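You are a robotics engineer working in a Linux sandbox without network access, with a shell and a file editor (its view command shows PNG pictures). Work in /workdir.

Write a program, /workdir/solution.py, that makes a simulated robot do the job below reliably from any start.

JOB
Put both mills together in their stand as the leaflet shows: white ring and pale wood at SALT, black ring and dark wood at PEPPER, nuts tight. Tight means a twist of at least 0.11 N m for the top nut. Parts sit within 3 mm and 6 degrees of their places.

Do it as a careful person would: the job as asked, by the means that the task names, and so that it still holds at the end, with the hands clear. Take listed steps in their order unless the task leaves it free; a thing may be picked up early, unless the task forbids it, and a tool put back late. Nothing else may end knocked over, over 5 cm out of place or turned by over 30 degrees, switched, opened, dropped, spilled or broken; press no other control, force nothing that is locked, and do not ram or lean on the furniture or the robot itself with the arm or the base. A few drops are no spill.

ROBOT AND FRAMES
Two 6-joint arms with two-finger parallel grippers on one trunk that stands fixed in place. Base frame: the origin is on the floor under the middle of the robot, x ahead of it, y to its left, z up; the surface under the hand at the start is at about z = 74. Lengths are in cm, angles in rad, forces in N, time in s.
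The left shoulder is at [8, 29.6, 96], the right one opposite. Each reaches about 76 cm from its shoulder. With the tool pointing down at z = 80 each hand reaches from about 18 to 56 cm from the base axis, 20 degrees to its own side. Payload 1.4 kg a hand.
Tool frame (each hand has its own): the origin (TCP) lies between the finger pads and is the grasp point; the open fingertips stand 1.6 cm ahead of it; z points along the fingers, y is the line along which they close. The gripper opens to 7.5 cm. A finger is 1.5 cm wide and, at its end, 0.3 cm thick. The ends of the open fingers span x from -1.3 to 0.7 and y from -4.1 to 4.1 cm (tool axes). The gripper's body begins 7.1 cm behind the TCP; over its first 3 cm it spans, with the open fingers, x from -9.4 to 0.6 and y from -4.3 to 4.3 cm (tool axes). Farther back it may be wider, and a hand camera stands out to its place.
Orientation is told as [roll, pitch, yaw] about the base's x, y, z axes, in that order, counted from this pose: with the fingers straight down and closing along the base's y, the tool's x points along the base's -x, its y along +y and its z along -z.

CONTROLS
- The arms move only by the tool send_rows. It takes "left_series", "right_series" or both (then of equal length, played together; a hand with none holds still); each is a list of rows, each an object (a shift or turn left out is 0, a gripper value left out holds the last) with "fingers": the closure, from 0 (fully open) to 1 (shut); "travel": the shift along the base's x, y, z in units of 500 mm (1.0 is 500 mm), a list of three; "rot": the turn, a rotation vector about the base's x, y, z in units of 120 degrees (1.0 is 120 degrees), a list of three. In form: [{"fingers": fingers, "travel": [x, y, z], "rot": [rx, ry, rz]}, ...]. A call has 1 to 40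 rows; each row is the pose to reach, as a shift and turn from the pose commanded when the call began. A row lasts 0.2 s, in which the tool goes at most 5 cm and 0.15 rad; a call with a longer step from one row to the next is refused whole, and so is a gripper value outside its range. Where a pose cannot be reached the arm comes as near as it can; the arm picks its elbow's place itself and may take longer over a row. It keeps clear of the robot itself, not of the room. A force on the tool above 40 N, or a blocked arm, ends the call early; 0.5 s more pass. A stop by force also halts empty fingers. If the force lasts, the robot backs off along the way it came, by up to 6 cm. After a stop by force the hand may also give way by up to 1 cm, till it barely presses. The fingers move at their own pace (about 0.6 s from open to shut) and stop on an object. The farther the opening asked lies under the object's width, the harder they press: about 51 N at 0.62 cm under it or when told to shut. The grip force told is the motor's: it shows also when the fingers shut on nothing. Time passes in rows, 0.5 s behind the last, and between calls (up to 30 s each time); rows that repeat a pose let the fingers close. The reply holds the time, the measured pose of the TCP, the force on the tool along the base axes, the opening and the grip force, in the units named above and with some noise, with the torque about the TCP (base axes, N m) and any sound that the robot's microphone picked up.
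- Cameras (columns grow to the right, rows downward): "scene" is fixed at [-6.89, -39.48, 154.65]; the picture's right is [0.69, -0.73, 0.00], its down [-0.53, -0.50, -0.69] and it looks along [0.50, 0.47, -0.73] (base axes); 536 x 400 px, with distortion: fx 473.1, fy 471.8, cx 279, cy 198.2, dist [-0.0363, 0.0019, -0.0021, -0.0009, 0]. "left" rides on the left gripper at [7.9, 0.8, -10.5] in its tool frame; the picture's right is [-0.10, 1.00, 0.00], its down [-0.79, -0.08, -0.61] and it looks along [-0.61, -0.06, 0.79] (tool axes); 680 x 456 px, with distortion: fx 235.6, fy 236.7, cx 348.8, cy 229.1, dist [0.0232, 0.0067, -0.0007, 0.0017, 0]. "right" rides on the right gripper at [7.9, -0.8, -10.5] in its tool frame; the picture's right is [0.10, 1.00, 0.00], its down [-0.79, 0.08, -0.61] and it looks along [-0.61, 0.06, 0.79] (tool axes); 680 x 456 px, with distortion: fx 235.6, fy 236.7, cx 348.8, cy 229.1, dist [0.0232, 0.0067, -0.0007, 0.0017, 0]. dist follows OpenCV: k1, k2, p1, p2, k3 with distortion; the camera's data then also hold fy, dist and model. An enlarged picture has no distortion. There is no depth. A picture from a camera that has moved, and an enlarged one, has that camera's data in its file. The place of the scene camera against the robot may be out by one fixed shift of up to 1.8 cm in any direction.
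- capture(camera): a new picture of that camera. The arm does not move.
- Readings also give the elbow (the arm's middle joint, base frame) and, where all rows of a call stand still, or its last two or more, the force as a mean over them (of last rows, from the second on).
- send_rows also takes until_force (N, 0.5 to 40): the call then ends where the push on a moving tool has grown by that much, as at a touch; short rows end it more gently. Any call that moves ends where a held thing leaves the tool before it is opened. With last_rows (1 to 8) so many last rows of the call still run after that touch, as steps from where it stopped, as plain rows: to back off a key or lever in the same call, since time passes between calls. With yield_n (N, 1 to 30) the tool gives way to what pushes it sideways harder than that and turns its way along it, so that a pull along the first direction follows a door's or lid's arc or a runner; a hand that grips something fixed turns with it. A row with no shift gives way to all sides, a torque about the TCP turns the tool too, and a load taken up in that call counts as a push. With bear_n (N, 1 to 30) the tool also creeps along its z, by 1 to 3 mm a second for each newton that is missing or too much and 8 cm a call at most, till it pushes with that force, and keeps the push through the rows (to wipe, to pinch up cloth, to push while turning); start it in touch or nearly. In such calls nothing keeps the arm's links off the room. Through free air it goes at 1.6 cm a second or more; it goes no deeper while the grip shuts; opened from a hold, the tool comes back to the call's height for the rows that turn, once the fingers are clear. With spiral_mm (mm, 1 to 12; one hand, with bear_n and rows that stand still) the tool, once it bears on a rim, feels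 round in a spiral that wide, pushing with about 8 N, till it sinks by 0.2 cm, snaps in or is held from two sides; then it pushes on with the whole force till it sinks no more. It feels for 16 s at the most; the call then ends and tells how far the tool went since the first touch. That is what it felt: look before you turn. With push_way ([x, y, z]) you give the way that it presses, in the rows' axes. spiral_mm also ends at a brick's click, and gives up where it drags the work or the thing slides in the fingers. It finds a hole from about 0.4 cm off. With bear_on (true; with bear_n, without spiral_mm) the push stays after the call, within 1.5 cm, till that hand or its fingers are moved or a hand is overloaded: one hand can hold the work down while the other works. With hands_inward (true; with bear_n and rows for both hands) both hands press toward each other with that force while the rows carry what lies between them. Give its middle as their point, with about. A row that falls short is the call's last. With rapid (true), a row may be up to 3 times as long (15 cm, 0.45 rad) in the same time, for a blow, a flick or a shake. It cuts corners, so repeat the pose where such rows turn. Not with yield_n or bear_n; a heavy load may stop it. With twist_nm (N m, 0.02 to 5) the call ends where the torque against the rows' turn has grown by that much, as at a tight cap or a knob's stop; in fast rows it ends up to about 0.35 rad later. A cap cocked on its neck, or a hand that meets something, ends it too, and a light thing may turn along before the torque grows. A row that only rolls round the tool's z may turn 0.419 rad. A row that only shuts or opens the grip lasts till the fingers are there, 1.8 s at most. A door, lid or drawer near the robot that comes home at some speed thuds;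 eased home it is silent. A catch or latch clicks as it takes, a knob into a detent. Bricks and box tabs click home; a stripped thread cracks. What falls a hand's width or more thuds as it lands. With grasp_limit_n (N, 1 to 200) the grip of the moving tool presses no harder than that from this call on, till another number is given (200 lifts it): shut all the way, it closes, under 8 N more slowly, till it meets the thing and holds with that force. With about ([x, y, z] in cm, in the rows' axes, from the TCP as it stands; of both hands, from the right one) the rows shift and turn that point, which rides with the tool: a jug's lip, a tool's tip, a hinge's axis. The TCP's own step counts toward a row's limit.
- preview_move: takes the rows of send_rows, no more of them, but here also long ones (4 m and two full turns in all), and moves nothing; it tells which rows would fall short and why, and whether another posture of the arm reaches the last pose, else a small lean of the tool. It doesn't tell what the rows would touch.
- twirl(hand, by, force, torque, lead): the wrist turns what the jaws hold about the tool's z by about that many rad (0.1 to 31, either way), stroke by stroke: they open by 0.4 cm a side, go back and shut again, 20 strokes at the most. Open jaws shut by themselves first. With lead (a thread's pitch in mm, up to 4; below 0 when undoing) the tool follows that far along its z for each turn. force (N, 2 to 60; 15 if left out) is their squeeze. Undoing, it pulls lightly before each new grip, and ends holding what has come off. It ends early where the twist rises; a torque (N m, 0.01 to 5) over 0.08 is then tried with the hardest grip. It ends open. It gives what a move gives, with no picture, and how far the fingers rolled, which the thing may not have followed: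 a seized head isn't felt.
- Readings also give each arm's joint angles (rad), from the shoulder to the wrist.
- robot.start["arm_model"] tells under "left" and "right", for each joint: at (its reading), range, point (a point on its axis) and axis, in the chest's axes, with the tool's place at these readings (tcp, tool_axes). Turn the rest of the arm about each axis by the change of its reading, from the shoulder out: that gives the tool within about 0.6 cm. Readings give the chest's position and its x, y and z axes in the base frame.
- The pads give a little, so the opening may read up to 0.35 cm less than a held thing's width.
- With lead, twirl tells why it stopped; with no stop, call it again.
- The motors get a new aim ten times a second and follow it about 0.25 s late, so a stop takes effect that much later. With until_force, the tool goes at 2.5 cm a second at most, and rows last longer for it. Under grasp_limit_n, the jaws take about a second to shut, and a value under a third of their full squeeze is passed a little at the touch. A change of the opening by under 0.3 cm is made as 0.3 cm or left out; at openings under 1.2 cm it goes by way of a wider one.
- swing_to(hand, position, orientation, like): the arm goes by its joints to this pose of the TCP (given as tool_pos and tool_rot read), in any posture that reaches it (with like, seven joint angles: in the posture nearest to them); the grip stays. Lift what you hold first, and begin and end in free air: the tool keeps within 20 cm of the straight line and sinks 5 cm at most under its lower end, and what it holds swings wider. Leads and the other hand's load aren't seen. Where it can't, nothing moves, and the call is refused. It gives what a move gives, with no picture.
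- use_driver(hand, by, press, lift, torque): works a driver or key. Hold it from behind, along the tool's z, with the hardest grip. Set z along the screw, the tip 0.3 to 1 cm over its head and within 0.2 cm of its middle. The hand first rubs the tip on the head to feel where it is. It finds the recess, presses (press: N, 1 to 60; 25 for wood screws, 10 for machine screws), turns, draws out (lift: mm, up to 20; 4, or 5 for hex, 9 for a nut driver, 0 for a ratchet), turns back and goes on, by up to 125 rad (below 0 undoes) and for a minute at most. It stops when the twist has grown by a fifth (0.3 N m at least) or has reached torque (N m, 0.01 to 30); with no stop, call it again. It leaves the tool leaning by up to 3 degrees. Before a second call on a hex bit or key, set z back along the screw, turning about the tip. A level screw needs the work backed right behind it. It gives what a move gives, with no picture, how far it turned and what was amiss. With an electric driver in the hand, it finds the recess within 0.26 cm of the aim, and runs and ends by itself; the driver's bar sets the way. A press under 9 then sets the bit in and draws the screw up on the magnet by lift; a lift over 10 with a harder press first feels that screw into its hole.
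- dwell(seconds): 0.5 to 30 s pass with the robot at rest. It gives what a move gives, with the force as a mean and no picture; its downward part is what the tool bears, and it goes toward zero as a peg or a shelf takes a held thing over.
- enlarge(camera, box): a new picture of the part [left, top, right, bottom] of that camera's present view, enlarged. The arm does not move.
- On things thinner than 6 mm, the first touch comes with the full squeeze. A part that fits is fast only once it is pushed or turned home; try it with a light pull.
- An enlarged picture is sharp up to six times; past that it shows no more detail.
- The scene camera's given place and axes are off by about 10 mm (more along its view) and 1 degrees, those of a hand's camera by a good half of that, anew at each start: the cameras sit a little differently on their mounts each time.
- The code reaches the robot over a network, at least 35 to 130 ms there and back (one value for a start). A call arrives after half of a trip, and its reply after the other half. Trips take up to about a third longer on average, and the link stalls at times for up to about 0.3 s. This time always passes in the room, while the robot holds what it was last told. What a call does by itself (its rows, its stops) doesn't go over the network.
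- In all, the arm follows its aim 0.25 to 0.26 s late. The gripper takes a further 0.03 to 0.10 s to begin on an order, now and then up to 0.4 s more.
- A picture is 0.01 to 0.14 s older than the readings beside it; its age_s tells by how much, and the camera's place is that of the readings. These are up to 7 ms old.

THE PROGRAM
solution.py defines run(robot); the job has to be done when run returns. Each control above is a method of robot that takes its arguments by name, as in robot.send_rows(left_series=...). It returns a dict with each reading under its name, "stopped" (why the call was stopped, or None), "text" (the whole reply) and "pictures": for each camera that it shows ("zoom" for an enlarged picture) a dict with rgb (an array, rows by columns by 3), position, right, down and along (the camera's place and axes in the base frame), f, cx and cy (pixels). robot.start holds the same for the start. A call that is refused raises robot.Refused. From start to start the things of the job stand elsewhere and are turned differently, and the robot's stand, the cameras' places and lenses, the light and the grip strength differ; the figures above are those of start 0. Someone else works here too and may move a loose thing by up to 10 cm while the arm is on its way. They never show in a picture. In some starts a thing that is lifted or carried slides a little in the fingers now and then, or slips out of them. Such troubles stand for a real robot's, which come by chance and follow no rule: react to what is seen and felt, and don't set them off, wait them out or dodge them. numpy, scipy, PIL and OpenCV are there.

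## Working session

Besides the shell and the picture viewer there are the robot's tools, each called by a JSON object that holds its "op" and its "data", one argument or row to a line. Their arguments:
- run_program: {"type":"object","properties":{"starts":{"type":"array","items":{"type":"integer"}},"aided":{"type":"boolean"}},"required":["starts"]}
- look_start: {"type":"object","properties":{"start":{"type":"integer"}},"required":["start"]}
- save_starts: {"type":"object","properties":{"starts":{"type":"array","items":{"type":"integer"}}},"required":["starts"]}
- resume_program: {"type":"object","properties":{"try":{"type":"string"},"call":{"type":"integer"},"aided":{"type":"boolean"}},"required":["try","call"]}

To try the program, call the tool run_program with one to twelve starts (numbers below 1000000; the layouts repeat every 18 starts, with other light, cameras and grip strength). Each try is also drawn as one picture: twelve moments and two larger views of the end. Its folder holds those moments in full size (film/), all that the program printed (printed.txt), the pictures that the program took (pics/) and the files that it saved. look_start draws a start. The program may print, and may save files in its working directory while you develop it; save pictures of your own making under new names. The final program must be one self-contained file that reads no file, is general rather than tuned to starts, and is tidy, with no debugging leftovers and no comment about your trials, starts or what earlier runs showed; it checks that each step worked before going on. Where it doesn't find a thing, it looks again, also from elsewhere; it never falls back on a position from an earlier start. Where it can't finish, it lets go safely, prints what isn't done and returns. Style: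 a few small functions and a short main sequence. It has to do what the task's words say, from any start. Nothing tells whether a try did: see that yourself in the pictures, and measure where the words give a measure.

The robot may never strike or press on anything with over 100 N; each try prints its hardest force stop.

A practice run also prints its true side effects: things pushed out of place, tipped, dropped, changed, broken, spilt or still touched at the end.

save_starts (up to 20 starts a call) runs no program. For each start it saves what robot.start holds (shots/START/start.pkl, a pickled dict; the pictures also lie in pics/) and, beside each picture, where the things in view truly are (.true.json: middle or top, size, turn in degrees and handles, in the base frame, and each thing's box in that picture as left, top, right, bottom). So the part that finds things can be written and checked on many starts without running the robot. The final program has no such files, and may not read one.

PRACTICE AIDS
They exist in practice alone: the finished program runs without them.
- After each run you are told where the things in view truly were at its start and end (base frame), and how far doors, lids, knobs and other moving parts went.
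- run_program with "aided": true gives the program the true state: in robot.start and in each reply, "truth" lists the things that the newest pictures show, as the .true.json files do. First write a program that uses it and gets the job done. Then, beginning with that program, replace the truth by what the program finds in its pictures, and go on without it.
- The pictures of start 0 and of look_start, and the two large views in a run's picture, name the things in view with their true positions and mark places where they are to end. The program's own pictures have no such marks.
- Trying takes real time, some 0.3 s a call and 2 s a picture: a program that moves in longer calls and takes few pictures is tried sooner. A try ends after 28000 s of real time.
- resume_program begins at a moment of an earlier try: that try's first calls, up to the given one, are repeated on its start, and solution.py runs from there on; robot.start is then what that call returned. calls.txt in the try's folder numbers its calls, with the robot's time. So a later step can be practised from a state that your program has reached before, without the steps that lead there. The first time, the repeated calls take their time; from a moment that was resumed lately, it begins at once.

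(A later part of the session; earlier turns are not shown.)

{"op": "run_program", "data": {
  "starts": [54,55,56,57,58,59,60,61,62,64,66,69],
  "aided": true
}}

```text
start 54: the program ran to its end; ended at 1545 s after 799 calls; force stops 0; side effects: mills pepper barrel on the floor; picture: runs/022_start54/film.png
truly, at the start (base frame, cm): mill stand middle [53.9, 17.4, 75.0], turned 95.0 degrees; mill spindle middle [34.2, 9.5, 81.6], turned -161.0 degrees; grinding ring middle [32.5, -3.5, 74.8], turned -136.0 degrees; mill barrel middle [43.7, 49.2, 78.9], turned -53.0 degrees; mill head middle [50.2, 0.5, 76.2], turned -24.0 degrees; mill spindle middle [65.5, 23.5, 81.6], turned -20.0 degrees; grinding ring middle [43.0, 35.9, 74.8], turned -87.0 degrees; mill barrel middle [68.7, 8.8, 78.9], turned 97.0 degrees; mill head middle [37.2, 27.6, 76.2], turned -93.0 degrees; top nut middle [55.3, 39.5, 74.9], turned -169.0 degrees; top nut middle [52.1, -22.0, 74.9], turned 95.0 degrees
truly, at the end (base frame, cm): mill stand middle [53.9, 17.4, 75.0], turned 95.0 degrees; mill spindle middle [52.8, 23.1, 82.8], turned -85.0 degrees; grinding ring middle [53.9, 11.6, 77.1], turned -92.0 degrees; mill barrel middle [54.0, 11.7, 80.9], turned 88.0 degrees; mill head middle [50.2, 0.5, 76.2], turned -24.0 degrees; mill spindle middle [53.9, 11.5, 82.8], turned 5.0 degrees; grinding ring middle [52.9, 23.2, 77.1], turned -68.0 degrees; mill barrel middle [82.2, 58.6, 2.6], turned -98.0 degrees; mill head middle [37.2, 27.6, 76.2], turned -93.0 degrees; top nut middle [55.3, 39.5, 74.9], turned -169.0 degrees; top nut middle [52.1, -22.0, 74.9], turned 95.0 degrees
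Looking again: dropped on purpose.
Looking again: the left arm was stopped (stopped in row 6 (left hand): the held thing left the tool; the commanded pose is now the measured one).
Looking again: no barrel for the pepper mill is within reach.
Looking again: no barrel for the pepper mill is within reach.
Looking again: no barrel for the pepper mill is within reach.
Looking again: no barrel for the pepper mill is within reach.
Looking again: no barrel for the pepper mill is within reach.
Looking again: no barrel for the pepper mill is within reach.
The salt mill lacks: head, nut, tightening.
The pepper mill lacks: barrel, head, nut, tightening.

start 55: the program ran to its end; ended at 1010 s after 563 calls; force stops 0; side effects: none; picture: runs/022_start55/film.png
truly, at the start (base frame, cm): mill stand middle [50.3, 6.1, 75.0], turned 1.0 degrees; mill spindle middle [71.5, 25.0, 81.6], turned -87.0 degrees; grinding ring middle [50.2, -9.9, 74.8], turned 173.0 degrees; mill barrel middle [65.1, 45.5, 78.9], turned -19.0 degrees; mill head middle [45.2, -25.8, 76.2], turned 160.0 degrees; mill spindle middle [68.4, 13.3, 81.6], turned -162.0 degrees; grinding ring middle [57.9, 17.2, 74.8], turned 160.0 degrees; mill barrel middle [71.1, -26.7, 78.9], turned 95.0 degrees; mill head middle [48.2, 28.5, 76.2], turned 53.0 degrees; top nut middle [54.7, 36.4, 74.9], turned 122.0 degrees; top nut middle [60.9, -8.1, 74.9], turned 140.0 degrees
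truly, at the end (base frame, cm): mill stand middle [50.3, 6.1, 75.0], turned 1.0 degrees; mill spindle middle [44.6, 6.5, 82.8], turned -89.0 degrees; grinding ring middle [50.2, -9.9, 74.8], turned 173.0 degrees; mill barrel middle [65.1, 45.5, 78.9], turned -19.0 degrees; mill head middle [45.2, -25.8, 76.2], turned 160.0 degrees; mill spindle middle [63.4, 5.7, 75.1], turned -176.0 degrees; grinding ring middle [62.1, 30.3, 74.8], turned 152.0 degrees; mill barrel middle [71.1, -26.7, 78.9], turned 95.0 degrees; mill head middle [48.2, 28.5, 76.2], turned 53.0 degrees; top nut middle [54.7, 36.4, 74.9], turned 122.0 degrees; top nut middle [62.6, -17.4, 74.9], turned 96.0 degrees
Looking again: dropped on purpose.
Looking again: the left arm was stopped (stopped in row 6 (left hand): the held thing left the tool; the commanded pose is now the measured one).
Looking again: the nut is not where it was.
Looking again: no spindle for the pepper mill is within reach.
Looking again: no spindle for the pepper mill is within reach.
Looking again: no spindle for the pepper mill is within reach.
Looking again: no spindle for the pepper mill is within reach.
Looking again: no spindle for the pepper mill is within reach.
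The salt mill lacks: ring, barrel, head, nut, tightening.
The pepper mill lacks: spindle, ring, barrel, head, nut, tightening.

start 56: the program ran to its end; ended at 1702 s after 973 calls; force stops 0; side effects: none; picture: runs/022_start56/film.png
truly, at the start (base frame, cm): mill stand middle [39.6, 5.8, 75.0], turned -13.0 degrees; mill spindle middle [68.6, 30.4, 81.6], turned 48.0 degrees; grinding ring middle [38.7, -8.3, 74.8], turned 75.0 degrees; mill barrel middle [40.6, 51.1, 78.9], turned -111.0 degrees; mill head middle [36.0, -19.6, 76.2], turned -55.0 degrees; mill spindle middle [58.9, -20.0, 81.6], turned -55.0 degrees; grinding ring middle [31.6, 19.0, 74.8], turned -82.0 degrees; mill barrel middle [61.7, 9.3, 78.9], turned 132.0 degrees; mill head middle [58.5, 29.7, 76.2], turned 3.0 degrees; top nut middle [71.4, 37.5, 74.9], turned 27.0 degrees; top nut middle [55.7, -29.7, 74.9], turned -151.0 degrees
truly, at the end (base frame, cm): mill stand middle [39.6, 5.8, 75.0], turned -13.0 degrees; mill spindle middle [45.4, 5.2, 82.8], turned -14.0 degrees; grinding ring middle [34.1, 7.7, 77.1], turned 49.0 degrees; mill barrel middle [34.0, 7.7, 80.9], turned 168.0 degrees; mill head middle [34.1, 7.7, 87.2], turned -39.0 degrees; mill spindle middle [34.1, 7.7, 82.8], turned -12.0 degrees; grinding ring middle [45.3, 5.2, 77.1], turned -103.0 degrees; mill barrel middle [45.3, 5.2, 80.9], turned -34.0 degrees; mill head middle [45.3, 5.2, 87.2], turned -42.0 degrees; top nut middle [45.4, 5.2, 90.3], turned -22.0 degrees; top nut middle [34.1, 7.7, 90.3], turned -107.0 degrees
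Looking again: dropped on purpose.
Looking again: the ring is not where it was.
Looking again: the barrel is not where it was.
Looking again: dropped on purpose.
The salt mill is together and tight.
The pepper mill is together and tight.

start 57: the program ran to its end; ended at 2162 s after 1101 calls; force stops 0; side effects: none; picture: runs/022_start57/film.png
truly, at the start (base frame, cm): mill stand middle [55.3, 17.3, 75.0], turned -11.0 degrees; mill spindle middle [34.2, 48.5, 81.6], turned 54.0 degrees; grinding ring middle [34.3, 3.6, 74.8], turned 55.0 degrees; mill barrel middle [70.5, 31.6, 78.9], turned -90.0 degrees; mill head middle [51.2, -10.6, 76.2], turned -175.0 degrees; mill spindle middle [39.4, 12.3, 81.6], turned 154.0 degrees; grinding ring middle [37.0, 21.1, 74.8], turned 67.0 degrees; mill barrel middle [49.9, 3.6, 78.9], turned 162.0 degrees; mill head middle [39.0, 30.3, 76.2], turned 89.0 degrees; top nut middle [53.8, 29.9, 74.9], turned 126.0 degrees; top nut middle [62.2, -14.9, 74.9], turned -83.0 degrees
truly, at the end (base frame, cm): mill stand middle [55.3, 17.3, 75.0], turned -11.0 degrees; mill spindle middle [61.1, 16.8, 82.8], turned -11.0 degrees; grinding ring middle [49.7, 19.0, 77.1], turned 86.0 degrees; mill barrel middle [49.8, 19.0, 80.9], turned -103.0 degrees; mill head middle [49.7, 19.0, 87.2], turned -151.0 degrees; mill spindle middle [49.7, 19.0, 82.8], turned 167.0 degrees; grinding ring middle [61.2, 16.9, 77.1], turned -16.0 degrees; mill barrel middle [61.2, 16.9, 80.9], turned 151.0 degrees; mill head middle [61.2, 16.8, 87.2], turned 26.0 degrees; top nut middle [42.8, 35.1, 75.1], turned 104.0 degrees; top nut middle [49.7, 19.0, 90.3], turned -40.0 degrees
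Looking again: dropped on purpose.
Looking again: the nut is not on its spindle.
Looking again: the nut is not where it was.
Looking again: the nut is not where it was.
Looking again: the nut is not where it was.
Looking again: the nut is not where it was.
Looking again: the nut is not where it was.
Looking again: the nut is not where it was.
The salt mill is together and tight.
The pepper mill lacks: nut, tightening.

start 58: the program ran to its end; ended at 1852 s after 1065 calls; force stops 0; side effects: none; picture: runs/022_start58/film.png
truly, at the start (base frame, cm): mill stand middle [56.9, 5.7, 75.0], turned -90.0 degrees; mill spindle middle [42.8, 35.9, 81.6], turned 163.0 degrees; grinding ring middle [43.7, -11.1, 74.8], turned 70.0 degrees; mill barrel middle [67.1, 34.1, 78.9], turned -117.0 degrees; mill head middle [75.8, -31.8, 76.2], turned 75.0 degrees; mill spindle middle [44.9, -26.4, 81.6], turned 103.0 degrees; grinding ring middle [49.2, 32.6, 74.8], turned -155.0 degrees; mill barrel middle [41.4, 13.9, 78.9], turned -104.0 degrees; mill head middle [49.9, 51.1, 76.2], turned -148.0 degrees; top nut middle [59.3, 20.3, 74.9], turned 115.0 degrees; top nut middle [52.6, -25.6, 74.9], turned -62.0 degrees
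truly, at the end (base frame, cm): mill stand middle [56.9, 5.7, 75.0], turned -90.0 degrees; mill spindle middle [57.5, 11.5, 82.8], turned -178.0 degrees; grinding ring middle [57.5, 11.6, 77.1], turned 89.0 degrees; mill barrel middle [57.5, 11.6, 80.9], turned 62.0 degrees; mill head middle [57.5, 11.6, 87.2], turned 133.0 degrees; mill spindle middle [57.5, 0.0, 82.8], turned 90.0 degrees; grinding ring middle [57.4, 0.0, 77.1], turned 178.0 degrees; mill barrel middle [57.5, 0.1, 80.9], turned -129.0 degrees; mill head middle [57.4, 0.0, 87.2], turned 164.0 degrees; top nut middle [57.5, 11.5, 90.3], turned 177.0 degrees; top nut middle [57.5, 0.0, 90.3], turned -31.0 degrees
Looking again: dropped on purpose.
Looking again: the barrel is not where it was.
Looking again: dropped on purpose.
The salt mill is together and tight.
The pepper mill is together and tight.

start 59: the program ran to its end; ended at 2065 s after 1122 calls; force stops 0; side effects: none; picture: runs/022_start59/film.png
truly, at the start (base frame, cm): mill stand middle [46.3, 6.1, 75.0], turned 168.0 degrees; mill spindle middle [61.5, -6.2, 81.6], turned -88.0 degrees; grinding ring middle [29.7, -2.9, 74.8], turned -74.0 degrees; mill barrel middle [49.9, 39.5, 78.9], turned -132.0 degrees; mill head middle [64.7, 8.9, 76.2], turned -74.0 degrees; mill spindle middle [64.0, -16.7, 81.6], turned -164.0 degrees; grinding ring middle [29.4, 11.7, 74.8], turned 82.0 degrees; mill barrel middle [49.3, -10.7, 78.9], turned -28.0 degrees; mill head middle [49.7, 29.7, 76.2], turned -33.0 degrees; top nut middle [60.2, 31.9, 74.9], turned 139.0 degrees; top nut middle [47.8, -36.1, 74.9], turned 105.0 degrees
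truly, at the end (base frame, cm): mill stand middle [46.3, 6.1, 75.0], turned 168.0 degrees; mill spindle middle [40.5, 6.7, 82.8], turned -101.0 degrees; grinding ring middle [51.8, 4.3, 77.1], turned -104.0 degrees; mill barrel middle [51.7, 4.2, 80.9], turned 153.0 degrees; mill head middle [51.8, 4.3, 87.2], turned -75.0 degrees; mill spindle middle [51.9, 4.3, 82.8], turned 167.0 degrees; grinding ring middle [40.6, 6.7, 77.1], turned 76.0 degrees; mill barrel middle [40.5, 6.7, 80.9], turned -55.0 degrees; mill head middle [40.5, 6.7, 87.2], turned -68.0 degrees; top nut middle [39.2, 53.5, 75.0], turned 35.0 degrees; top nut middle [51.9, 4.3, 90.3], turned 165.0 degrees
Looking again: dropped on purpose.
Looking again: dropped on purpose.
Looking again: there is no place for the nut.
Looking again: the nut is not where it was.
Looking again: the nut is not properly in the hand.
Looking again: the nut is not where it was.
Looking again: the nut is not where it was.
Looking again: the nut is not where it was.
The salt mill is together and tight.
The pepper mill lacks: nut, tightening.

start 60: the program ran to its end; ended at 1952 s after 1020 calls; force stops 0; side effects: none; picture: runs/022_start60/film.png
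truly, at the start (base frame, cm): mill stand middle [53.1, 3.9, 75.0], turned 9.0 degrees; mill spindle middle [66.6, -9.6, 81.6], turned -64.0 degrees; grinding ring middle [28.9, 1.6, 74.8], turned -1.0 degrees; mill barrel middle [50.5, 43.2, 78.9], turned -43.0 degrees; mill head middle [63.8, -34.7, 76.2], turned 70.0 degrees; mill spindle middle [33.2, 11.4, 81.6], turned -158.0 degrees; grinding ring middle [48.7, 20.3, 74.8], turned 85.0 degrees; mill barrel middle [63.9, -22.5, 78.9], turned 42.0 degrees; mill head middle [40.1, 20.6, 76.2], turned 123.0 degrees; top nut middle [58.6, 34.2, 74.9], turned 163.0 degrees; top nut middle [52.8, -13.1, 74.9], turned 80.0 degrees
truly, at the end (base frame, cm): mill stand middle [53.1, 3.9, 75.0], turned 9.0 degrees; mill spindle middle [47.3, 3.6, 82.8], turned -80.0 degrees; grinding ring middle [47.4, 3.7, 77.1], turned -36.0 degrees; mill barrel middle [47.3, 3.6, 80.9], turned -95.0 degrees; mill head middle [47.4, 3.6, 87.2], turned 114.0 degrees; mill spindle middle [58.8, 5.5, 82.8], turned 98.0 degrees; grinding ring middle [58.9, 5.5, 77.1], turned 66.0 degrees; mill barrel middle [58.9, 5.4, 80.9], turned -14.0 degrees; mill head middle [58.8, 5.4, 87.2], turned 114.0 degrees; top nut middle [47.3, 3.6, 90.3], turned 117.0 degrees; top nut middle [58.8, 5.5, 90.3], turned 83.0 degrees
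Looking again: dropped on purpose.
Looking again: no spindle for the pepper mill is within reach.
Looking again: dropped on purpose.
The salt mill is together and tight.
The pepper mill is together and tight.

start 61: the program ran to its end; ended at 1887 s after 1061 calls; force stops 0; side effects: none; picture: runs/022_start61/film.png
truly, at the start (base frame, cm): mill stand middle [54.8, 6.5, 75.0], turned -93.0 degrees; mill spindle middle [38.6, 12.4, 81.6], turned 9.0 degrees; grinding ring middle [31.3, -11.0, 74.8], turned -37.0 degrees; mill barrel middle [67.2, 17.2, 78.9], turned -67.0 degrees; mill head middle [50.6, -31.7, 76.2], turned 72.0 degrees; mill spindle middle [29.5, -21.2, 81.6], turned -24.0 degrees; grinding ring middle [52.0, 24.4, 74.8], turned -25.0 degrees; mill barrel middle [68.1, -4.0, 78.9], turned -44.0 degrees; mill head middle [50.0, 34.6, 76.2], turned 128.0 degrees; top nut middle [68.0, 24.3, 74.9], turned 172.0 degrees; top nut middle [58.6, -17.6, 74.9], turned -153.0 degrees
truly, at the end (base frame, cm): mill stand middle [54.8, 6.5, 75.0], turned -93.0 degrees; mill spindle middle [55.7, 12.3, 82.8], turned -5.0 degrees; grinding ring middle [55.7, 12.2, 77.1], turned -1.0 degrees; mill barrel middle [55.8, 12.2, 80.9], turned -64.0 degrees; mill head middle [55.7, 12.2, 87.2], turned 141.0 degrees; grinding ring middle [55.1, 0.7, 77.1], turned -50.0 degrees; mill barrel middle [55.1, 0.7, 80.9], turned -33.0 degrees; mill head middle [55.0, 0.7, 87.2], turned 87.0 degrees; top nut middle [55.7, 12.3, 90.3], turned 133.0 degrees; top nut middle [55.0, 0.7, 90.3], turned -127.0 degrees
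Looking again: dropped on purpose.
Looking again: the ring is not where it was.
Looking again: dropped on purpose.
Looking again: the head is not where it was.
The salt mill is together and tight.
The pepper mill is together and tight.

start 62: the program ran to its end; ended at 2017 s after 1099 calls; force stops 0; side effects: none; picture: runs/022_start62/film.png
truly, at the start (base frame, cm): mill stand middle [54.0, 2.2, 75.0], turned -41.0 degrees; mill spindle middle [49.3, 18.1, 81.6], turned 61.0 degrees; grinding ring middle [35.4, -3.1, 74.8], turned -97.0 degrees; mill barrel middle [54.4, 25.9, 78.9], turned 109.0 degrees; mill head middle [34.2, 13.4, 76.2], turned 78.0 degrees; mill spindle middle [64.2, 26.3, 81.6], turned -110.0 degrees; grinding ring middle [26.8, 16.6, 74.8], turned -65.0 degrees; mill barrel middle [54.2, -31.8, 78.9], turned -160.0 degrees; mill head middle [43.0, 37.1, 76.2], turned 151.0 degrees; top nut middle [70.5, 38.7, 74.9], turned -10.0 degrees; top nut middle [59.0, -18.7, 74.9], turned -114.0 degrees
truly, at the end (base frame, cm): mill stand middle [54.0, 2.2, 75.0], turned -41.0 degrees; mill spindle middle [50.0, 6.5, 82.8], turned 49.0 degrees; grinding ring middle [49.9, 6.6, 77.1], turned -100.0 degrees; mill barrel middle [49.9, 6.6, 80.9], turned 25.0 degrees; mill head middle [49.9, 6.5, 87.2], turned 92.0 degrees; mill spindle middle [58.9, -1.2, 82.8], turned -131.0 degrees; grinding ring middle [58.9, -1.1, 77.1], turned 20.0 degrees; mill barrel middle [58.9, -1.1, 80.9], turned -134.0 degrees; mill head middle [58.9, -1.1, 87.2], turned 132.0 degrees; top nut middle [50.0, 6.5, 90.3], turned -66.0 degrees; top nut middle [47.1, -29.4, 75.1], turned 0.0 degrees
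Looking again: dropped on purpose.
Looking again: dropped on purpose.
Looking again: the nut is not where it was.
Looking again: the nut is not where it was.
Looking again: the nut is not where it was.
Looking again: the nut is not where it was.
Looking again: the nut is not where it was.
Looking again: the nut is not where it was.
The salt mill is together and tight.
The pepper mill lacks: nut, tightening.

start 64: the program ran to its end; ended at 1882 s after 1025 calls; force stops 0; side effects: none; picture: runs/022_start64/film.png
truly, at the start (base frame, cm): mill stand middle [51.7, 20.1, 75.0], turned -81.0 degrees; mill spindle middle [64.4, 29.0, 81.6], turned -77.0 degrees; grinding ring middle [32.1, 22.2, 74.8], turned 25.0 degrees; mill barrel middle [59.0, 54.3, 78.9], turned -62.0 degrees; mill head middle [47.2, -8.3, 76.2], turned -34.0 degrees; mill spindle middle [33.9, 12.9, 81.6], turned -139.0 degrees; grinding ring middle [31.9, 30.6, 74.8], turned -64.0 degrees; mill barrel middle [57.1, -6.9, 78.9], turned -70.0 degrees; mill head middle [45.3, 42.8, 76.2], turned -20.0 degrees; top nut middle [60.7, 44.3, 74.9], turned -72.0 degrees; top nut middle [64.5, 2.1, 74.9], turned -26.0 degrees
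truly, at the end (base frame, cm): mill stand middle [51.7, 20.1, 75.0], turned -81.0 degrees; mill spindle middle [51.4, 26.0, 82.8], turned -81.0 degrees; grinding ring middle [51.5, 26.0, 77.1], turned 74.0 degrees; mill barrel middle [51.5, 25.9, 80.9], turned -91.0 degrees; mill head middle [51.4, 25.9, 87.2], turned 5.0 degrees; mill spindle middle [53.2, 14.5, 82.8], turned 97.0 degrees; grinding ring middle [53.2, 14.5, 77.1], turned -59.0 degrees; mill barrel middle [53.3, 14.5, 80.9], turned -47.0 degrees; mill head middle [53.2, 14.5, 87.2], turned -58.0 degrees; top nut middle [51.4, 26.0, 90.3], turned -111.0 degrees; top nut middle [53.2, 14.5, 90.3], turned -61.0 degrees
Looking again: dropped on purpose.
Looking again: there is no place for the spindle.
Looking again: dropped on purpose.
Looking again: the ring is not where it was.
The salt mill is together and tight.
The pepper mill is together and tight.

start 66: the program ran to its end; ended at 1588 s after 910 calls; force stops 0; side effects: none; picture: runs/022_start66/film.png
truly, at the start (base frame, cm): mill stand middle [45.0, -3.5, 75.0], turned -1.0 degrees; mill spindle middle [38.8, 18.8, 81.6], turned -36.0 degrees; grinding ring middle [45.4, -22.0, 74.8], turned -95.0 degrees; mill barrel middle [66.3, 10.5, 78.9], turned 12.0 degrees; mill head middle [68.9, -14.4, 76.2], turned 103.0 degrees; mill spindle middle [47.1, -32.0, 81.6], turned -116.0 degrees; grinding ring middle [32.6, 9.1, 74.8], turned -52.0 degrees; mill barrel middle [60.0, -17.1, 78.9], turned -139.0 degrees; mill head middle [58.9, 41.8, 76.2], turned -67.0 degrees; top nut middle [51.1, 22.2, 74.9], turned -27.0 degrees; top nut middle [57.3, -40.1, 74.9], turned 168.0 degrees
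truly, at the end (base frame, cm): mill stand middle [45.0, -3.5, 75.0], turned -1.0 degrees; mill spindle middle [39.2, -2.7, 82.8], turned 0.0 degrees; mill barrel middle [39.1, -2.9, 80.9], turned -11.0 degrees; mill head middle [39.1, -2.8, 87.2], turned 126.0 degrees; grinding ring middle [50.8, -3.0, 77.1], turned -45.0 degrees; mill barrel middle [50.9, -3.1, 80.9], turned 140.0 degrees; mill head middle [50.8, -3.0, 87.2], turned 100.0 degrees; top nut middle [50.7, -3.0, 90.3], turned -49.0 degrees; top nut middle [39.2, -2.7, 90.3], turned -161.0 degrees
Looking again: dropped on purpose.
Looking again: dropped on purpose.
The salt mill is together and tight.
The pepper mill is together and tight.

start 69: the program ran to its end; ended at 2167 s after 1096 calls; force stops 3, the hardest at 43 N; side effects: none; picture: runs/022_start69/film.png
truly, at the start (base frame, cm): mill stand middle [50.4, 3.4, 75.0], turned 173.0 degrees; mill spindle middle [52.6, 25.2, 81.6], turned -103.0 degrees; grinding ring middle [42.9, -12.4, 74.8], turned 152.0 degrees; mill barrel middle [66.9, 21.1, 78.9], turned -99.0 degrees; mill head middle [64.1, -8.3, 76.2], turned 73.0 degrees; mill spindle middle [42.1, -29.1, 81.6], turned -22.0 degrees; grinding ring middle [29.7, 10.6, 74.8], turned 125.0 degrees; mill barrel middle [71.5, -33.6, 78.9], turned -92.0 degrees; mill head middle [49.8, 17.7, 76.2], turned -55.0 degrees; top nut middle [67.7, 41.3, 74.9], turned 159.0 degrees; top nut middle [52.0, -13.9, 74.9], turned -89.0 degrees
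truly, at the end (base frame, cm): mill stand middle [50.4, 3.4, 75.0], turned 173.0 degrees; mill spindle middle [56.2, 2.1, 82.8], turned -97.0 degrees; grinding ring middle [56.2, 2.1, 77.1], turned 171.0 degrees; mill barrel middle [56.2, 2.2, 80.9], turned -142.0 degrees; mill head middle [56.2, 2.1, 87.2], turned 45.0 degrees; grinding ring middle [44.6, 3.4, 77.1], turned 88.0 degrees; mill barrel middle [44.6, 3.4, 80.9], turned -46.0 degrees; mill head middle [44.7, 3.4, 87.2], turned -69.0 degrees; top nut middle [32.8, 41.8, 75.1], turned -180.0 degrees; top nut middle [27.2, -54.2, 75.1], turned -45.0 degrees
Looking again: dropped on purpose.
Looking again: the ring is not where it was.
Looking again: the head would not go home.
Looking again: the right arm was stopped (stopped in row 4 (right hand): the held thing left the tool; the commanded pose is now the measured one).
Looking again: dropped on purpose.
Looking again: the right arm was stopped (stopped in row 1 (right hand): the force on the tool passed its limit at 40 N (the readings are from after the stop); the commanded pose is now the measured one).
Looking again: the right arm was stopped (stopped in row 1 (right hand): the force on the tool passed its limit at 43 N (the readings are from after the stop); the commanded pose is now the measured one).
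Looking again: the right arm was stopped (stopped in row 1 (right hand): the force on the tool passed its limit at 40 N (the readings are from after the stop); the commanded pose is now the measured one).
The salt mill lacks: tightening.
The pepper mill lacks: nut, tightening.
```

```bash
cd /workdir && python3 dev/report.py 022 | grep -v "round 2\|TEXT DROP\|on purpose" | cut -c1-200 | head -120
```

```text
== 022_start54 yaw err 0.1 votes 2.93 | [ 799 p358 1545.2] END real 1763 | picks 15 replans 7 gates 3 strokes 0 settlefail 0 | salt mill lacks: head, nut, tightening. pepper mill lacks: barrel, head, 
     [ 286 p121  471.3]   INSPECT True barrel foot [36.25 46.02 76.82] ax [-53.  -21.6] | err [-0.24  0.01  0.08] z 73.2 tilt 92 yaw -68.0
     [ 364 p139  627.9] STOPPED send_rows stopped in row 6 (left hand): the held thing left the tool; the commanded pose is now the measured one
     [ 364 p139  627.9] TEXT heard: thud
     [ 364 p139  627.9] TROUBLE the left arm was stopped (stopped in row 6 (left hand): the held thing left the tool; the commanded pose is now the measured one) @ ['add_part', 'put_in', 'put_in', 'go
     [ 365 p139  634.0] TEXT heard: thud, thud, thud
     [ 414 p167  720.7] SURVEY [('nu', 54.8, 39.2), ('nu', 51.4, -22.5), ('heP', 49.6, 0.3), ('heD', 36.7, 27.3), ('sp', 53.3, 11.3), ('riP', 53.3, 11.3), ('baP', 53.3, 11.3), ('sp', 52.2, 22.9), ('ri
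     [ 414 p167  720.7] TROUBLE no barrel for the pepper mill is within reach @ ['add_part']
     [ 467 p195  825.4] SURVEY [('nu', 54.8, 39.1), ('nu', 51.3, -22.4), ('heP', 49.6, 0.3), ('heD', 36.7, 27.2), ('sp', 53.3, 11.3), ('riP', 53.3, 11.3), ('baP', 53.3, 11.3), ('sp', 52.2, 22.9), ('ri
     [ 467 p195  825.4] TROUBLE no barrel for the pepper mill is within reach @ ['add_part']
     [ 518 p223  926.1] SURVEY [('nu', 54.9, 39.1), ('nu', 51.3, -22.5), ('heP', 49.6, 0.2), ('heD', 36.7, 27.2), ('sp', 53.3, 11.3), ('riP', 53.3, 11.3), ('baP', 53.3, 11.3), ('sp', 52.2, 22.9), ('ri
     [ 518 p223  926.1] TROUBLE no barrel for the pepper mill is within reach @ ['add_part']
     [ 569 p251 1025.5] SURVEY [('nu', 54.8, 39.2), ('nu', 51.4, -22.4), ('heP', 49.6, 0.2), ('heD', 36.7, 27.2), ('sp', 53.3, 11.3), ('riP', 53.3, 11.3), ('baP', 53.3, 11.3), ('sp', 52.2, 22.9), ('ri
     [ 569 p251 1025.5] TROUBLE no barrel for the pepper mill is within reach @ ['add_part']
     [ 620 p279 1128.5] SURVEY [('nu', 54.8, 39.2), ('nu', 51.4, -22.5), ('heP', 49.7, 0.3), ('heD', 36.7, 27.2), ('sp', 53.3, 11.3), ('riP', 53.3, 11.3), ('baP', 53.3, 11.3), ('sp', 52.2, 22.9), ('ri
     [ 620 p279 1128.5] TROUBLE no barrel for the pepper mill is within reach @ ['add_part']
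     [ 671 p307 1229.2] SURVEY [('nu', 54.8, 39.2), ('nu', 51.4, -22.4), ('heP', 49.7, 0.3), ('heD', 36.7, 27.2), ('sp', 53.3, 11.3), ('riP', 53.3, 11.3), ('baP', 53.3, 11.3), ('sp', 52.2, 22.9), ('ri
     [ 671 p307 1229.2] TROUBLE no barrel for the pepper mill is within reach @ ['add_part']
     [ 722 p335 1330.3] SURVEY [('nu', 54.9, 39.2), ('nu', 51.4, -22.5), ('heP', 49.7, 0.3), ('heD', 36.7, 27.2), ('sp', 53.3, 11.3), ('riP', 53.3, 11.3), ('baP', 53.3, 11.3), ('sp', 52.2, 22.9), ('ri
     [ 722 p335 1330.3] FETCH [ 51.4  -22.49  73.69]
     [ 727 p337 1352.9]   INSPECT True nut foot [ 51.5  -22.54  73.7 ] ax [0.5 0.1] | err [-0.05 -0.3  -0.3 ] z 74.0 tilt 0 yaw 95.0
     [ 727 p337 1352.9] TAKE_OFF pepper
     [ 731 p338 1360.2] FETCH [ 51.5  -22.54  73.7 ]
     [ 737 p340 1379.6]   INSPECT True nut foot [ 51.43 -22.51  73.7 ] ax [0.5 0.1] | err [-0.11 -0.26 -0.3 ] z 74.0 tilt 0 yaw 95.0
     [ 737 p340 1379.6] TAKE_OFF pepper
     [ 741 p341 1386.5] FETCH [ 51.43 -22.51  73.7 ]
     [ 747 p343 1405.9]   INSPECT True nut foot [ 51.49 -22.51  73.71] ax [0.4 0.1] | err [-0.05 -0.27 -0.29] z 74.0 tilt 0 yaw 95.0
     [ 747 p343 1405.9] TAKE_OFF pepper
     [ 751 p344 1412.8] FETCH [ 51.49 -22.51  73.71]
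     [ 757 p346 1432.2]   INSPECT True nut foot [ 51.42 -22.42  73.71] ax [0.4 0.1] | err [-0.13 -0.18 -0.29] z 74.0 tilt 0 yaw 95.0
     [ 757 p346 1432.2] TAKE_OFF pepper
     [ 761 p347 1439.1] FETCH [ 51.42 -22.42  73.71]
     [ 767 p349 1458.6]   INSPECT True nut foot [ 51.4  -22.43  73.71] ax [0.4 0.1] | err [-0.15 -0.19 -0.29] z 74.0 tilt 0 yaw 95.0
     [ 767 p349 1458.6] TAKE_OFF pepper
     [ 771 p350 1465.4] FETCH [ 51.4  -22.43  73.71]
     [ 777 p352 1484.7]   INSPECT True nut foot [ 51.46 -22.51  73.72] ax [0.3 0.1] | err [-0.09 -0.27 -0.28] z 74.0 tilt 0 yaw 95.0
     [ 777 p352 1484.7] TAKE_OFF pepper
     [ 781 p353 1491.6] FETCH [ 51.46 -22.51  73.72]
     [ 787 p355 1510.9]   INSPECT True nut foot [ 51.38 -22.42  73.71] ax [0.3 0.1] | err [-0.17 -0.18 -0.29] z 74.0 tilt 0 yaw 95.0
     [ 787 p355 1510.9] TAKE_OFF pepper
     [ 791 p356 1517.8] FETCH [ 51.38 -22.42  73.71]
     [ 797 p358 1537.2]   INSPECT True nut foot [ 51.44 -22.54  73.72] ax [0.3 0.2] | err [-0.11 -0.29 -0.28] z 74.0 tilt 0 yaw 95.0
     [ 797 p358 1537.2] TROUBLE no barrel for the pepper mill is within reach @ ['add_part']
== 022_start55 yaw err -0.6 votes 3.25 | [ 563 p279 1010.1] END real 1251 | picks 5 replans 0 gates 1 strokes 0 settlefail 0 | salt mill lacks: ring, barrel, head, nut, tightening. pepper mill lacks: 
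     [ 112 p 58  179.6] STOPPED send_rows stopped in row 6 (left hand): the held thing left the tool; the commanded pose is now the measured one
     [ 112 p 58  179.6] TROUBLE the left arm was stopped (stopped in row 6 (left hand): the held thing left the tool; the commanded pose is now the measured one) @ ['free_hands', 'put_aside', 'set_dow
     [ 164 p 86  270.1]   INSPECT True spindle foot [63.16 12.79 75.65] ax [  3.5 -56.8] | err [ 0.12 -0.02 -0.28] z 72.5 tilt 96 yaw -176.0 myyaw 103.0
     [ 200 p 97  318.6] MAKE_ROOM spindle True
     [ 223 p102  352.4] MAKE_ROOM spindle True
     [ 229 p104  365.9] TROUBLE the nut is not where it was @ ['add_part', 'pick_up']
     [ 280 p132  461.7]   INSPECT True spindle foot [63.04 13.09 76.01] ax [  4.9 -56.3] | err [ 0.18  0.35 -0.32] z 72.5 tilt 96 yaw -176.0 myyaw 106.2
     [ 280 p132  461.7] MAKE_ROOM spindle True
     [ 300 p137  492.1] MAKE_ROOM spindle False
     [ 300 p137  492.1] TROUBLE no spindle for the pepper mill is within reach @ ['add_part']
     [ 351 p165  583.0]   INSPECT True spindle foot [63.01 12.97 76.08] ax [  7.1 -55.5] | err [ 0.44  0.34 -0.65] z 72.5 tilt 96 yaw -176.0 myyaw 107.0
     [ 351 p165  583.0] MAKE_ROOM spindle False
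     [ 351 p165  583.0] TROUBLE no spindle for the pepper mill is within reach @ ['add_part']
     [ 402 p193  677.4]   INSPECT True spindle foot [62.92 12.99 76.11] ax [  7.9 -55.1] | err [ 0.45  0.42 -0.78] z 72.5 tilt 96 yaw -176.0 myyaw 112.9
     [ 402 p193  677.4] MAKE_ROOM spindle False
     [ 402 p193  677.4] TROUBLE no spindle for the pepper mill is within reach @ ['add_part']
     [ 453 p221  773.7]   INSPECT True spindle foot [63.15 12.82 75.65] ax [  3.7 -56.8] | err [ 0.12  0.01 -0.29] z 72.5 tilt 96 yaw -176.0 myyaw 96.0
     [ 453 p221  773.7] MAKE_ROOM spindle False
     [ 453 p221  773.7] TROUBLE no spindle for the pepper mill is within reach @ ['add_part']
     [ 504 p249  869.9]   INSPECT False spindle foot [63.06 13.07 75.82] ax [  3.7 -56.8] | err [ 0.03  0.26 -0.1 ] z 72.5 tilt 96 yaw -176.0 myyaw 100.8
     [ 510 p251  901.1]   INSPECT True spindle foot [63.13 12.64 75.77] ax [  3.9 -56.7] | err [ 0.13 -0.15 -0.31] z 72.5 tilt 96 yaw -176.0 myyaw 104.7
     [ 510 p251  901.1] MAKE_ROOM spindle False
     [ 510 p251  901.1] TROUBLE no spindle for the pepper mill is within reach @ ['add_part']
     [ 561 p279  998.5]   INSPECT True spindle foot [63.1  12.84 75.89] ax [  4.  -56.7] | err [ 0.12  0.05 -0.2 ] z 72.5 tilt 96 yaw -176.0 myyaw 104.4
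     [ 561 p279  998.5] MAKE_ROOM spindle False
     [ 561 p279  998.5] TROUBLE no spindle for the pepper mill is within reach @ ['add_part']
== 022_start56 yaw err 0.2 votes -3.29 | [ 973 p317 1702.5] END real 2771 | picks 15 replans 0 gates 8 strokes 36 settlefail 0 | salt mill is together and tight. pepper mill is together and tight.
     [ 229 p108  357.2] TROUBLE the ring is not where it was @ ['add_part', 'pick_up']
     [ 390 p161  608.1] TROUBLE the barrel is not where it was @ ['add_part', 'pick_up']
     [ 516 p224  839.7]   INSPECT True barrel foot [57.68 12.49 76.76] ax [-50.4  27.2] | err [0.2  0.07 0.02] z 72.7 tilt 92 yaw 59.0
== 022_start57 yaw err 0.0 votes -3.13 | [1101 p416 2161.6] END real 3046 | picks 20 replans 1 gates 8 strokes 18 settlefail 0 | salt mill is together and tight. pepper mill lacks: nut, tightening.
     [ 141 p 69  208.8]   put_in False
     [ 495 p166  737.5] TROUBLE the nut is not on its spindle @ ['screw_on', 'gap_under_nut']
     [ 551 p196  847.4]   INSPECT True nut foot [42.19 34.77 75.05] ax [55.2 15.4] | err [-0.1   0.01 -0.03] z 74.0 tilt 89 yaw 104.0
     [ 742 p231 1286.1] TROUBLE the nut is not where it was @ ['add_part', 'pick_up']
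     [ 798 p261 1395.2]   INSPECT True nut foot [42.22 34.75 75.01] ax [55.3 14.8] | err [-0.06 -0.01 -0.08] z 74.0 tilt 89 yaw 104.0
     [ 802 p262 1432.0] TROUBLE the nut is not where it was @ ['add_part', 'pick_up']
     [ 860 p292 1562.5] TROUBLE the nut is not where it was @ ['add_part', 'pick_up']
     [ 916 p322 1670.3]   INSPECT True nut foot [42.17 34.8  75.  ] ax [55.3 15.1] | err [-0.11  0.04 -0.08] z 74.0 tilt 89 yaw 104.0
     [ 920 p323 1706.8] TROUBLE the nut is not where it was @ ['add_part', 'pick_up']
     [ 976 p353 1815.9]   INSPECT True nut foot [42.26 34.75 74.97] ax [55.4 14.6] | err [-0.03 -0.02 -0.11] z 74.0 tilt 89 yaw 104.0
     [ 980 p354 1853.6] TROUBLE the nut is not where it was @ ['add_part', 'pick_up']
     [1036 p384 1966.6]   INSPECT True nut foot [42.21 34.77 74.94] ax [55.4 14.4] | err [-0.08 -0.01 -0.14] z 74.0 tilt 89 yaw 104.0
     [1040 p385 2006.2] TROUBLE the nut is not where it was @ ['add_part', 'pick_up']
     [1096 p415 2118.7]   INSPECT True nut foot [42.25 34.73 74.93] ax [55.2 15.3] | err [-0.04 -0.03 -0.14] z 74.0 tilt 89 yaw 104.0
     [1100 p416 2156.3] TROUBLE the nut is not where it was @ ['add_part', 'pick_up']
== 022_start58 yaw err 0.2 votes -3.02 | [1065 p310 1852.1] END real 3140 | picks 15 replans 0 gates 9 strokes 46 settlefail 1 | salt mill is together and tight. pepper mill is together and tight.
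     [ 219 p 91  318.5] TEXT heard: thud
     [ 304 p127  462.3] TROUBLE the barrel is not where it was @ ['add_part', 'pick_up']
     [ 432 p190  697.1]   INSPECT True barrel foot [57.64 28.2  76.45] ax [-55.7 -13.1] | err [-0.1   0.02 -0.29] z 72.7 tilt 92 yaw -75.0
== 022_start59 yaw err -0.3 votes 3.46 | [1122 p418 2064.5] END real 2938 | picks 27 replans 8 gates 7 strokes 19 settlefail 2 | salt mill is together and tight. pepper mill lacks: nut, tightening.
     [ 731 p230 1233.6] TROUBLE there is no place for the nut @ ['add_part', 'set_down']
     [ 808 p264 1399.2] TROUBLE the nut is not where it was @ ['add_part', 'pick_up']
     [ 887 p298 1549.9] TROUBLE the nut is not properly in the hand @ ['add_part', 'pick_up', 'check_grip']
     [ 946 p328 1676.7] TROUBLE the nut is not where it was @ ['add_part', 'pick_up']
     [1004 p358 1802.5] TROUBLE the nut is not where it was @ ['add_part', 'pick_up']
     [1063 p388 1930.6] TROUBLE the nut is not where it was @ ['add_part', 'pick_up']
     [1121 p418 2058.2] TROUBLE the nut is not where it was @ ['add_part', 'pick_up']
== 022_start60 yaw err -0.2 votes 3.32 | [1020 p306 1951.6] END real 3197 | picks 14 replans 0 gates 9 strokes 42 settlefail 0 | salt mill is together and tight. pepper mill is together and tight.
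     [ 163 p 86  290.0]   INSPECT False spindle foot [31.78  8.85 75.78] ax [-17.9 -54.1] | err [ 0.45  0.13 -0.87] z 73.3 tilt 89 yaw 160.0 myyaw 70.6
     [ 169 p 88  332.3]   INSPECT False spindle foot [ 78.2  -12.34  75.59] ax [-6. 57.] | err [11.45  5.57 -5.84] z 74.0 tilt 0 yaw -64.0 myyaw 103.5
     [ 175 p 90  360.8]   INSPECT False spindle foot [77.72 20.18 75.61] ax [  0.6 -57.3] | err [11.85 22.94 -5.78] z 74.0 tilt 0 yaw -64.0 myyaw -109.0
     [ 181 p 92  392.0]   INSPECT False spindle foot [73.79 21.96 76.77] ax [ 24.5 -51. ] | err [11.1  25.55 -6.03] z 74.0 tilt 0 yaw -64.0 myyaw 104.7
     [ 181 p 92  392.0] SURVEY [('nu', 51.8, -13.9), ('baP', 50.1, 42.5), ('nu', 58.0, 33.4), ('riP', 28.2, 1.0), ('heD', 39.5, 19.9), ('heP', 63.0, -35.6), ('baD', 63.1, -23.3), ('riD', 48.1, 19.6), 
     [ 209 p103  427.1] TROUBLE no spindle for the pepper mill is within reach @ ['add_part']
     [ 264 p131  563.8]   INSPECT True spindle foot [31.87  8.93 75.61] ax [-21.2 -53.2] | err [ 0.11  0.33 -0.2 ] z 73.3 tilt 89 yaw 160.0 myyaw 168.1
     [ 497 p206  957.4]   INSPECT True barrel foot [ 57.45 -22.29  76.73] ax [-56.3 -10.4] | err [-0.21 -0.13 -0.02] z 72.7 tilt 92 yaw 103.0
== 022_start61 yaw err -0.1 votes -2.90 | [1061 p322 1886.9] END real 3113 | picks 15 replans 0 gates 9 strokes 43 settlefail 1 | salt mill is together and tight. pepper mill is together and tight.
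     [ 233 p107  386.0] TROUBLE the ring is not where it was @ ['add_part', 'pick_up']
     [ 511 p207  863.3] TROUBLE the head is not where it was @ ['add_part', 'pick_up']
== 022_start62 yaw err 0.2 votes -2.78 | [1099 p419 2017.0] END real 2873 | picks 26 replans 6 gates 7 strokes 19 settlefail 0 | salt mill is together and tight. pepper mill lacks: nut, tightening.
     [ 294 p124  450.7]   INSPECT True barrel foot [54.29 19.97 76.62] ax [-57.3   0.9] | err [-0.01  0.16 -0.11] z 73.2 tilt 92 yaw 89.0
     [ 723 p230 1182.5] TROUBLE the nut is not where it was @ ['add_part', 'pick_up']
     [ 806 p267 1363.5] TROUBLE the nut is not where it was @ ['add_part', 'pick_up']
     [ 864 p297 1493.2] TROUBLE the nut is not where it was @ ['add_part', 'pick_up']
     [ 921 p327 1620.6] TROUBLE the nut is not where it was @ ['add_part', 'pick_up']
```

```bash
cd /workdir && grep -n "" runs/022_start57/log.txt | awk -F'[][]' '{split($2,a," "); if (a[1]>=445 && a[1]<=496) print}' | cut -d: -f2- | cut -c1-210
```

```text
[ 476 p160  677.3]     m [140, 139, 151, 137] STAND q[0.96 0.98 0.97 0.98] d[-0.1   0.04  0.  ]
[ 478 p160  685.0]    watch True left [41.74 12.48 92.11]
[ 481 p161  697.0]    watch True right [38.89 11.13 92.21]
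[ 482 p162  697.0]     m [160, 161] NUT q[0.57 0.7 ] d[-0.1   0.1  -0.32]
[ 482 p162  697.0]   sits True nut foot [49.97 18.99 89.08] ax [0.7 0.2] | err [  6.83 -16.    14.88] z 74.0 tilt 89 yaw 104.0
[ 482 p162  697.0] STOCK salt 5 -> 5
[ 484 p162  708.5]    watch True left [58.7  24.79 91.88]
[ 487 p163  719.8]    watch True right [50.23  9.06 92.39]
[ 488 p164  719.8]     m [162, 163] HEAD q[0.96 0.82] d[ 0.04 -0.05  0.02]
[ 488 p164  719.8]   sits True head foot [61.46 16.68 85.  ] ax [0. 0.] | err [-0.09 -0.02  0.  ] z 85.0 tilt 0 yaw 26.0
[ 488 p164  719.8] STOCK pepper 4 -> 4
[ 488 p164  719.8] SURVEY [('nu', 62.3, -15.1), ('sp', 50.1, 18.9), ('riP', 50.1, 18.9), ('baP', 50.1, 18.9), ('heP', 50.1, 18.9), ('nu', 50.0, 19.0), ('sp', 61.5, 16.7), ('riD', 61.5, 16.7), ('baD', 61.5, 16.7
[ 488 p164  719.8] SCREW salt
[ 492 p165  733.0]     m [164] NUT q[0.09] d[0. 0. 0.] HEAD q[0.96] d[0.07 0.16 0.14]
[ 494 p166  735.2]     m [165] NUT q[0.32] d[0. 0. 0.] HEAD q[0.96] d[0.1  0.18 0.11]
[ 495 p166  737.5] TROUBLE the nut is not on its spindle @ ['screw_on', 'gap_under_nut']
```

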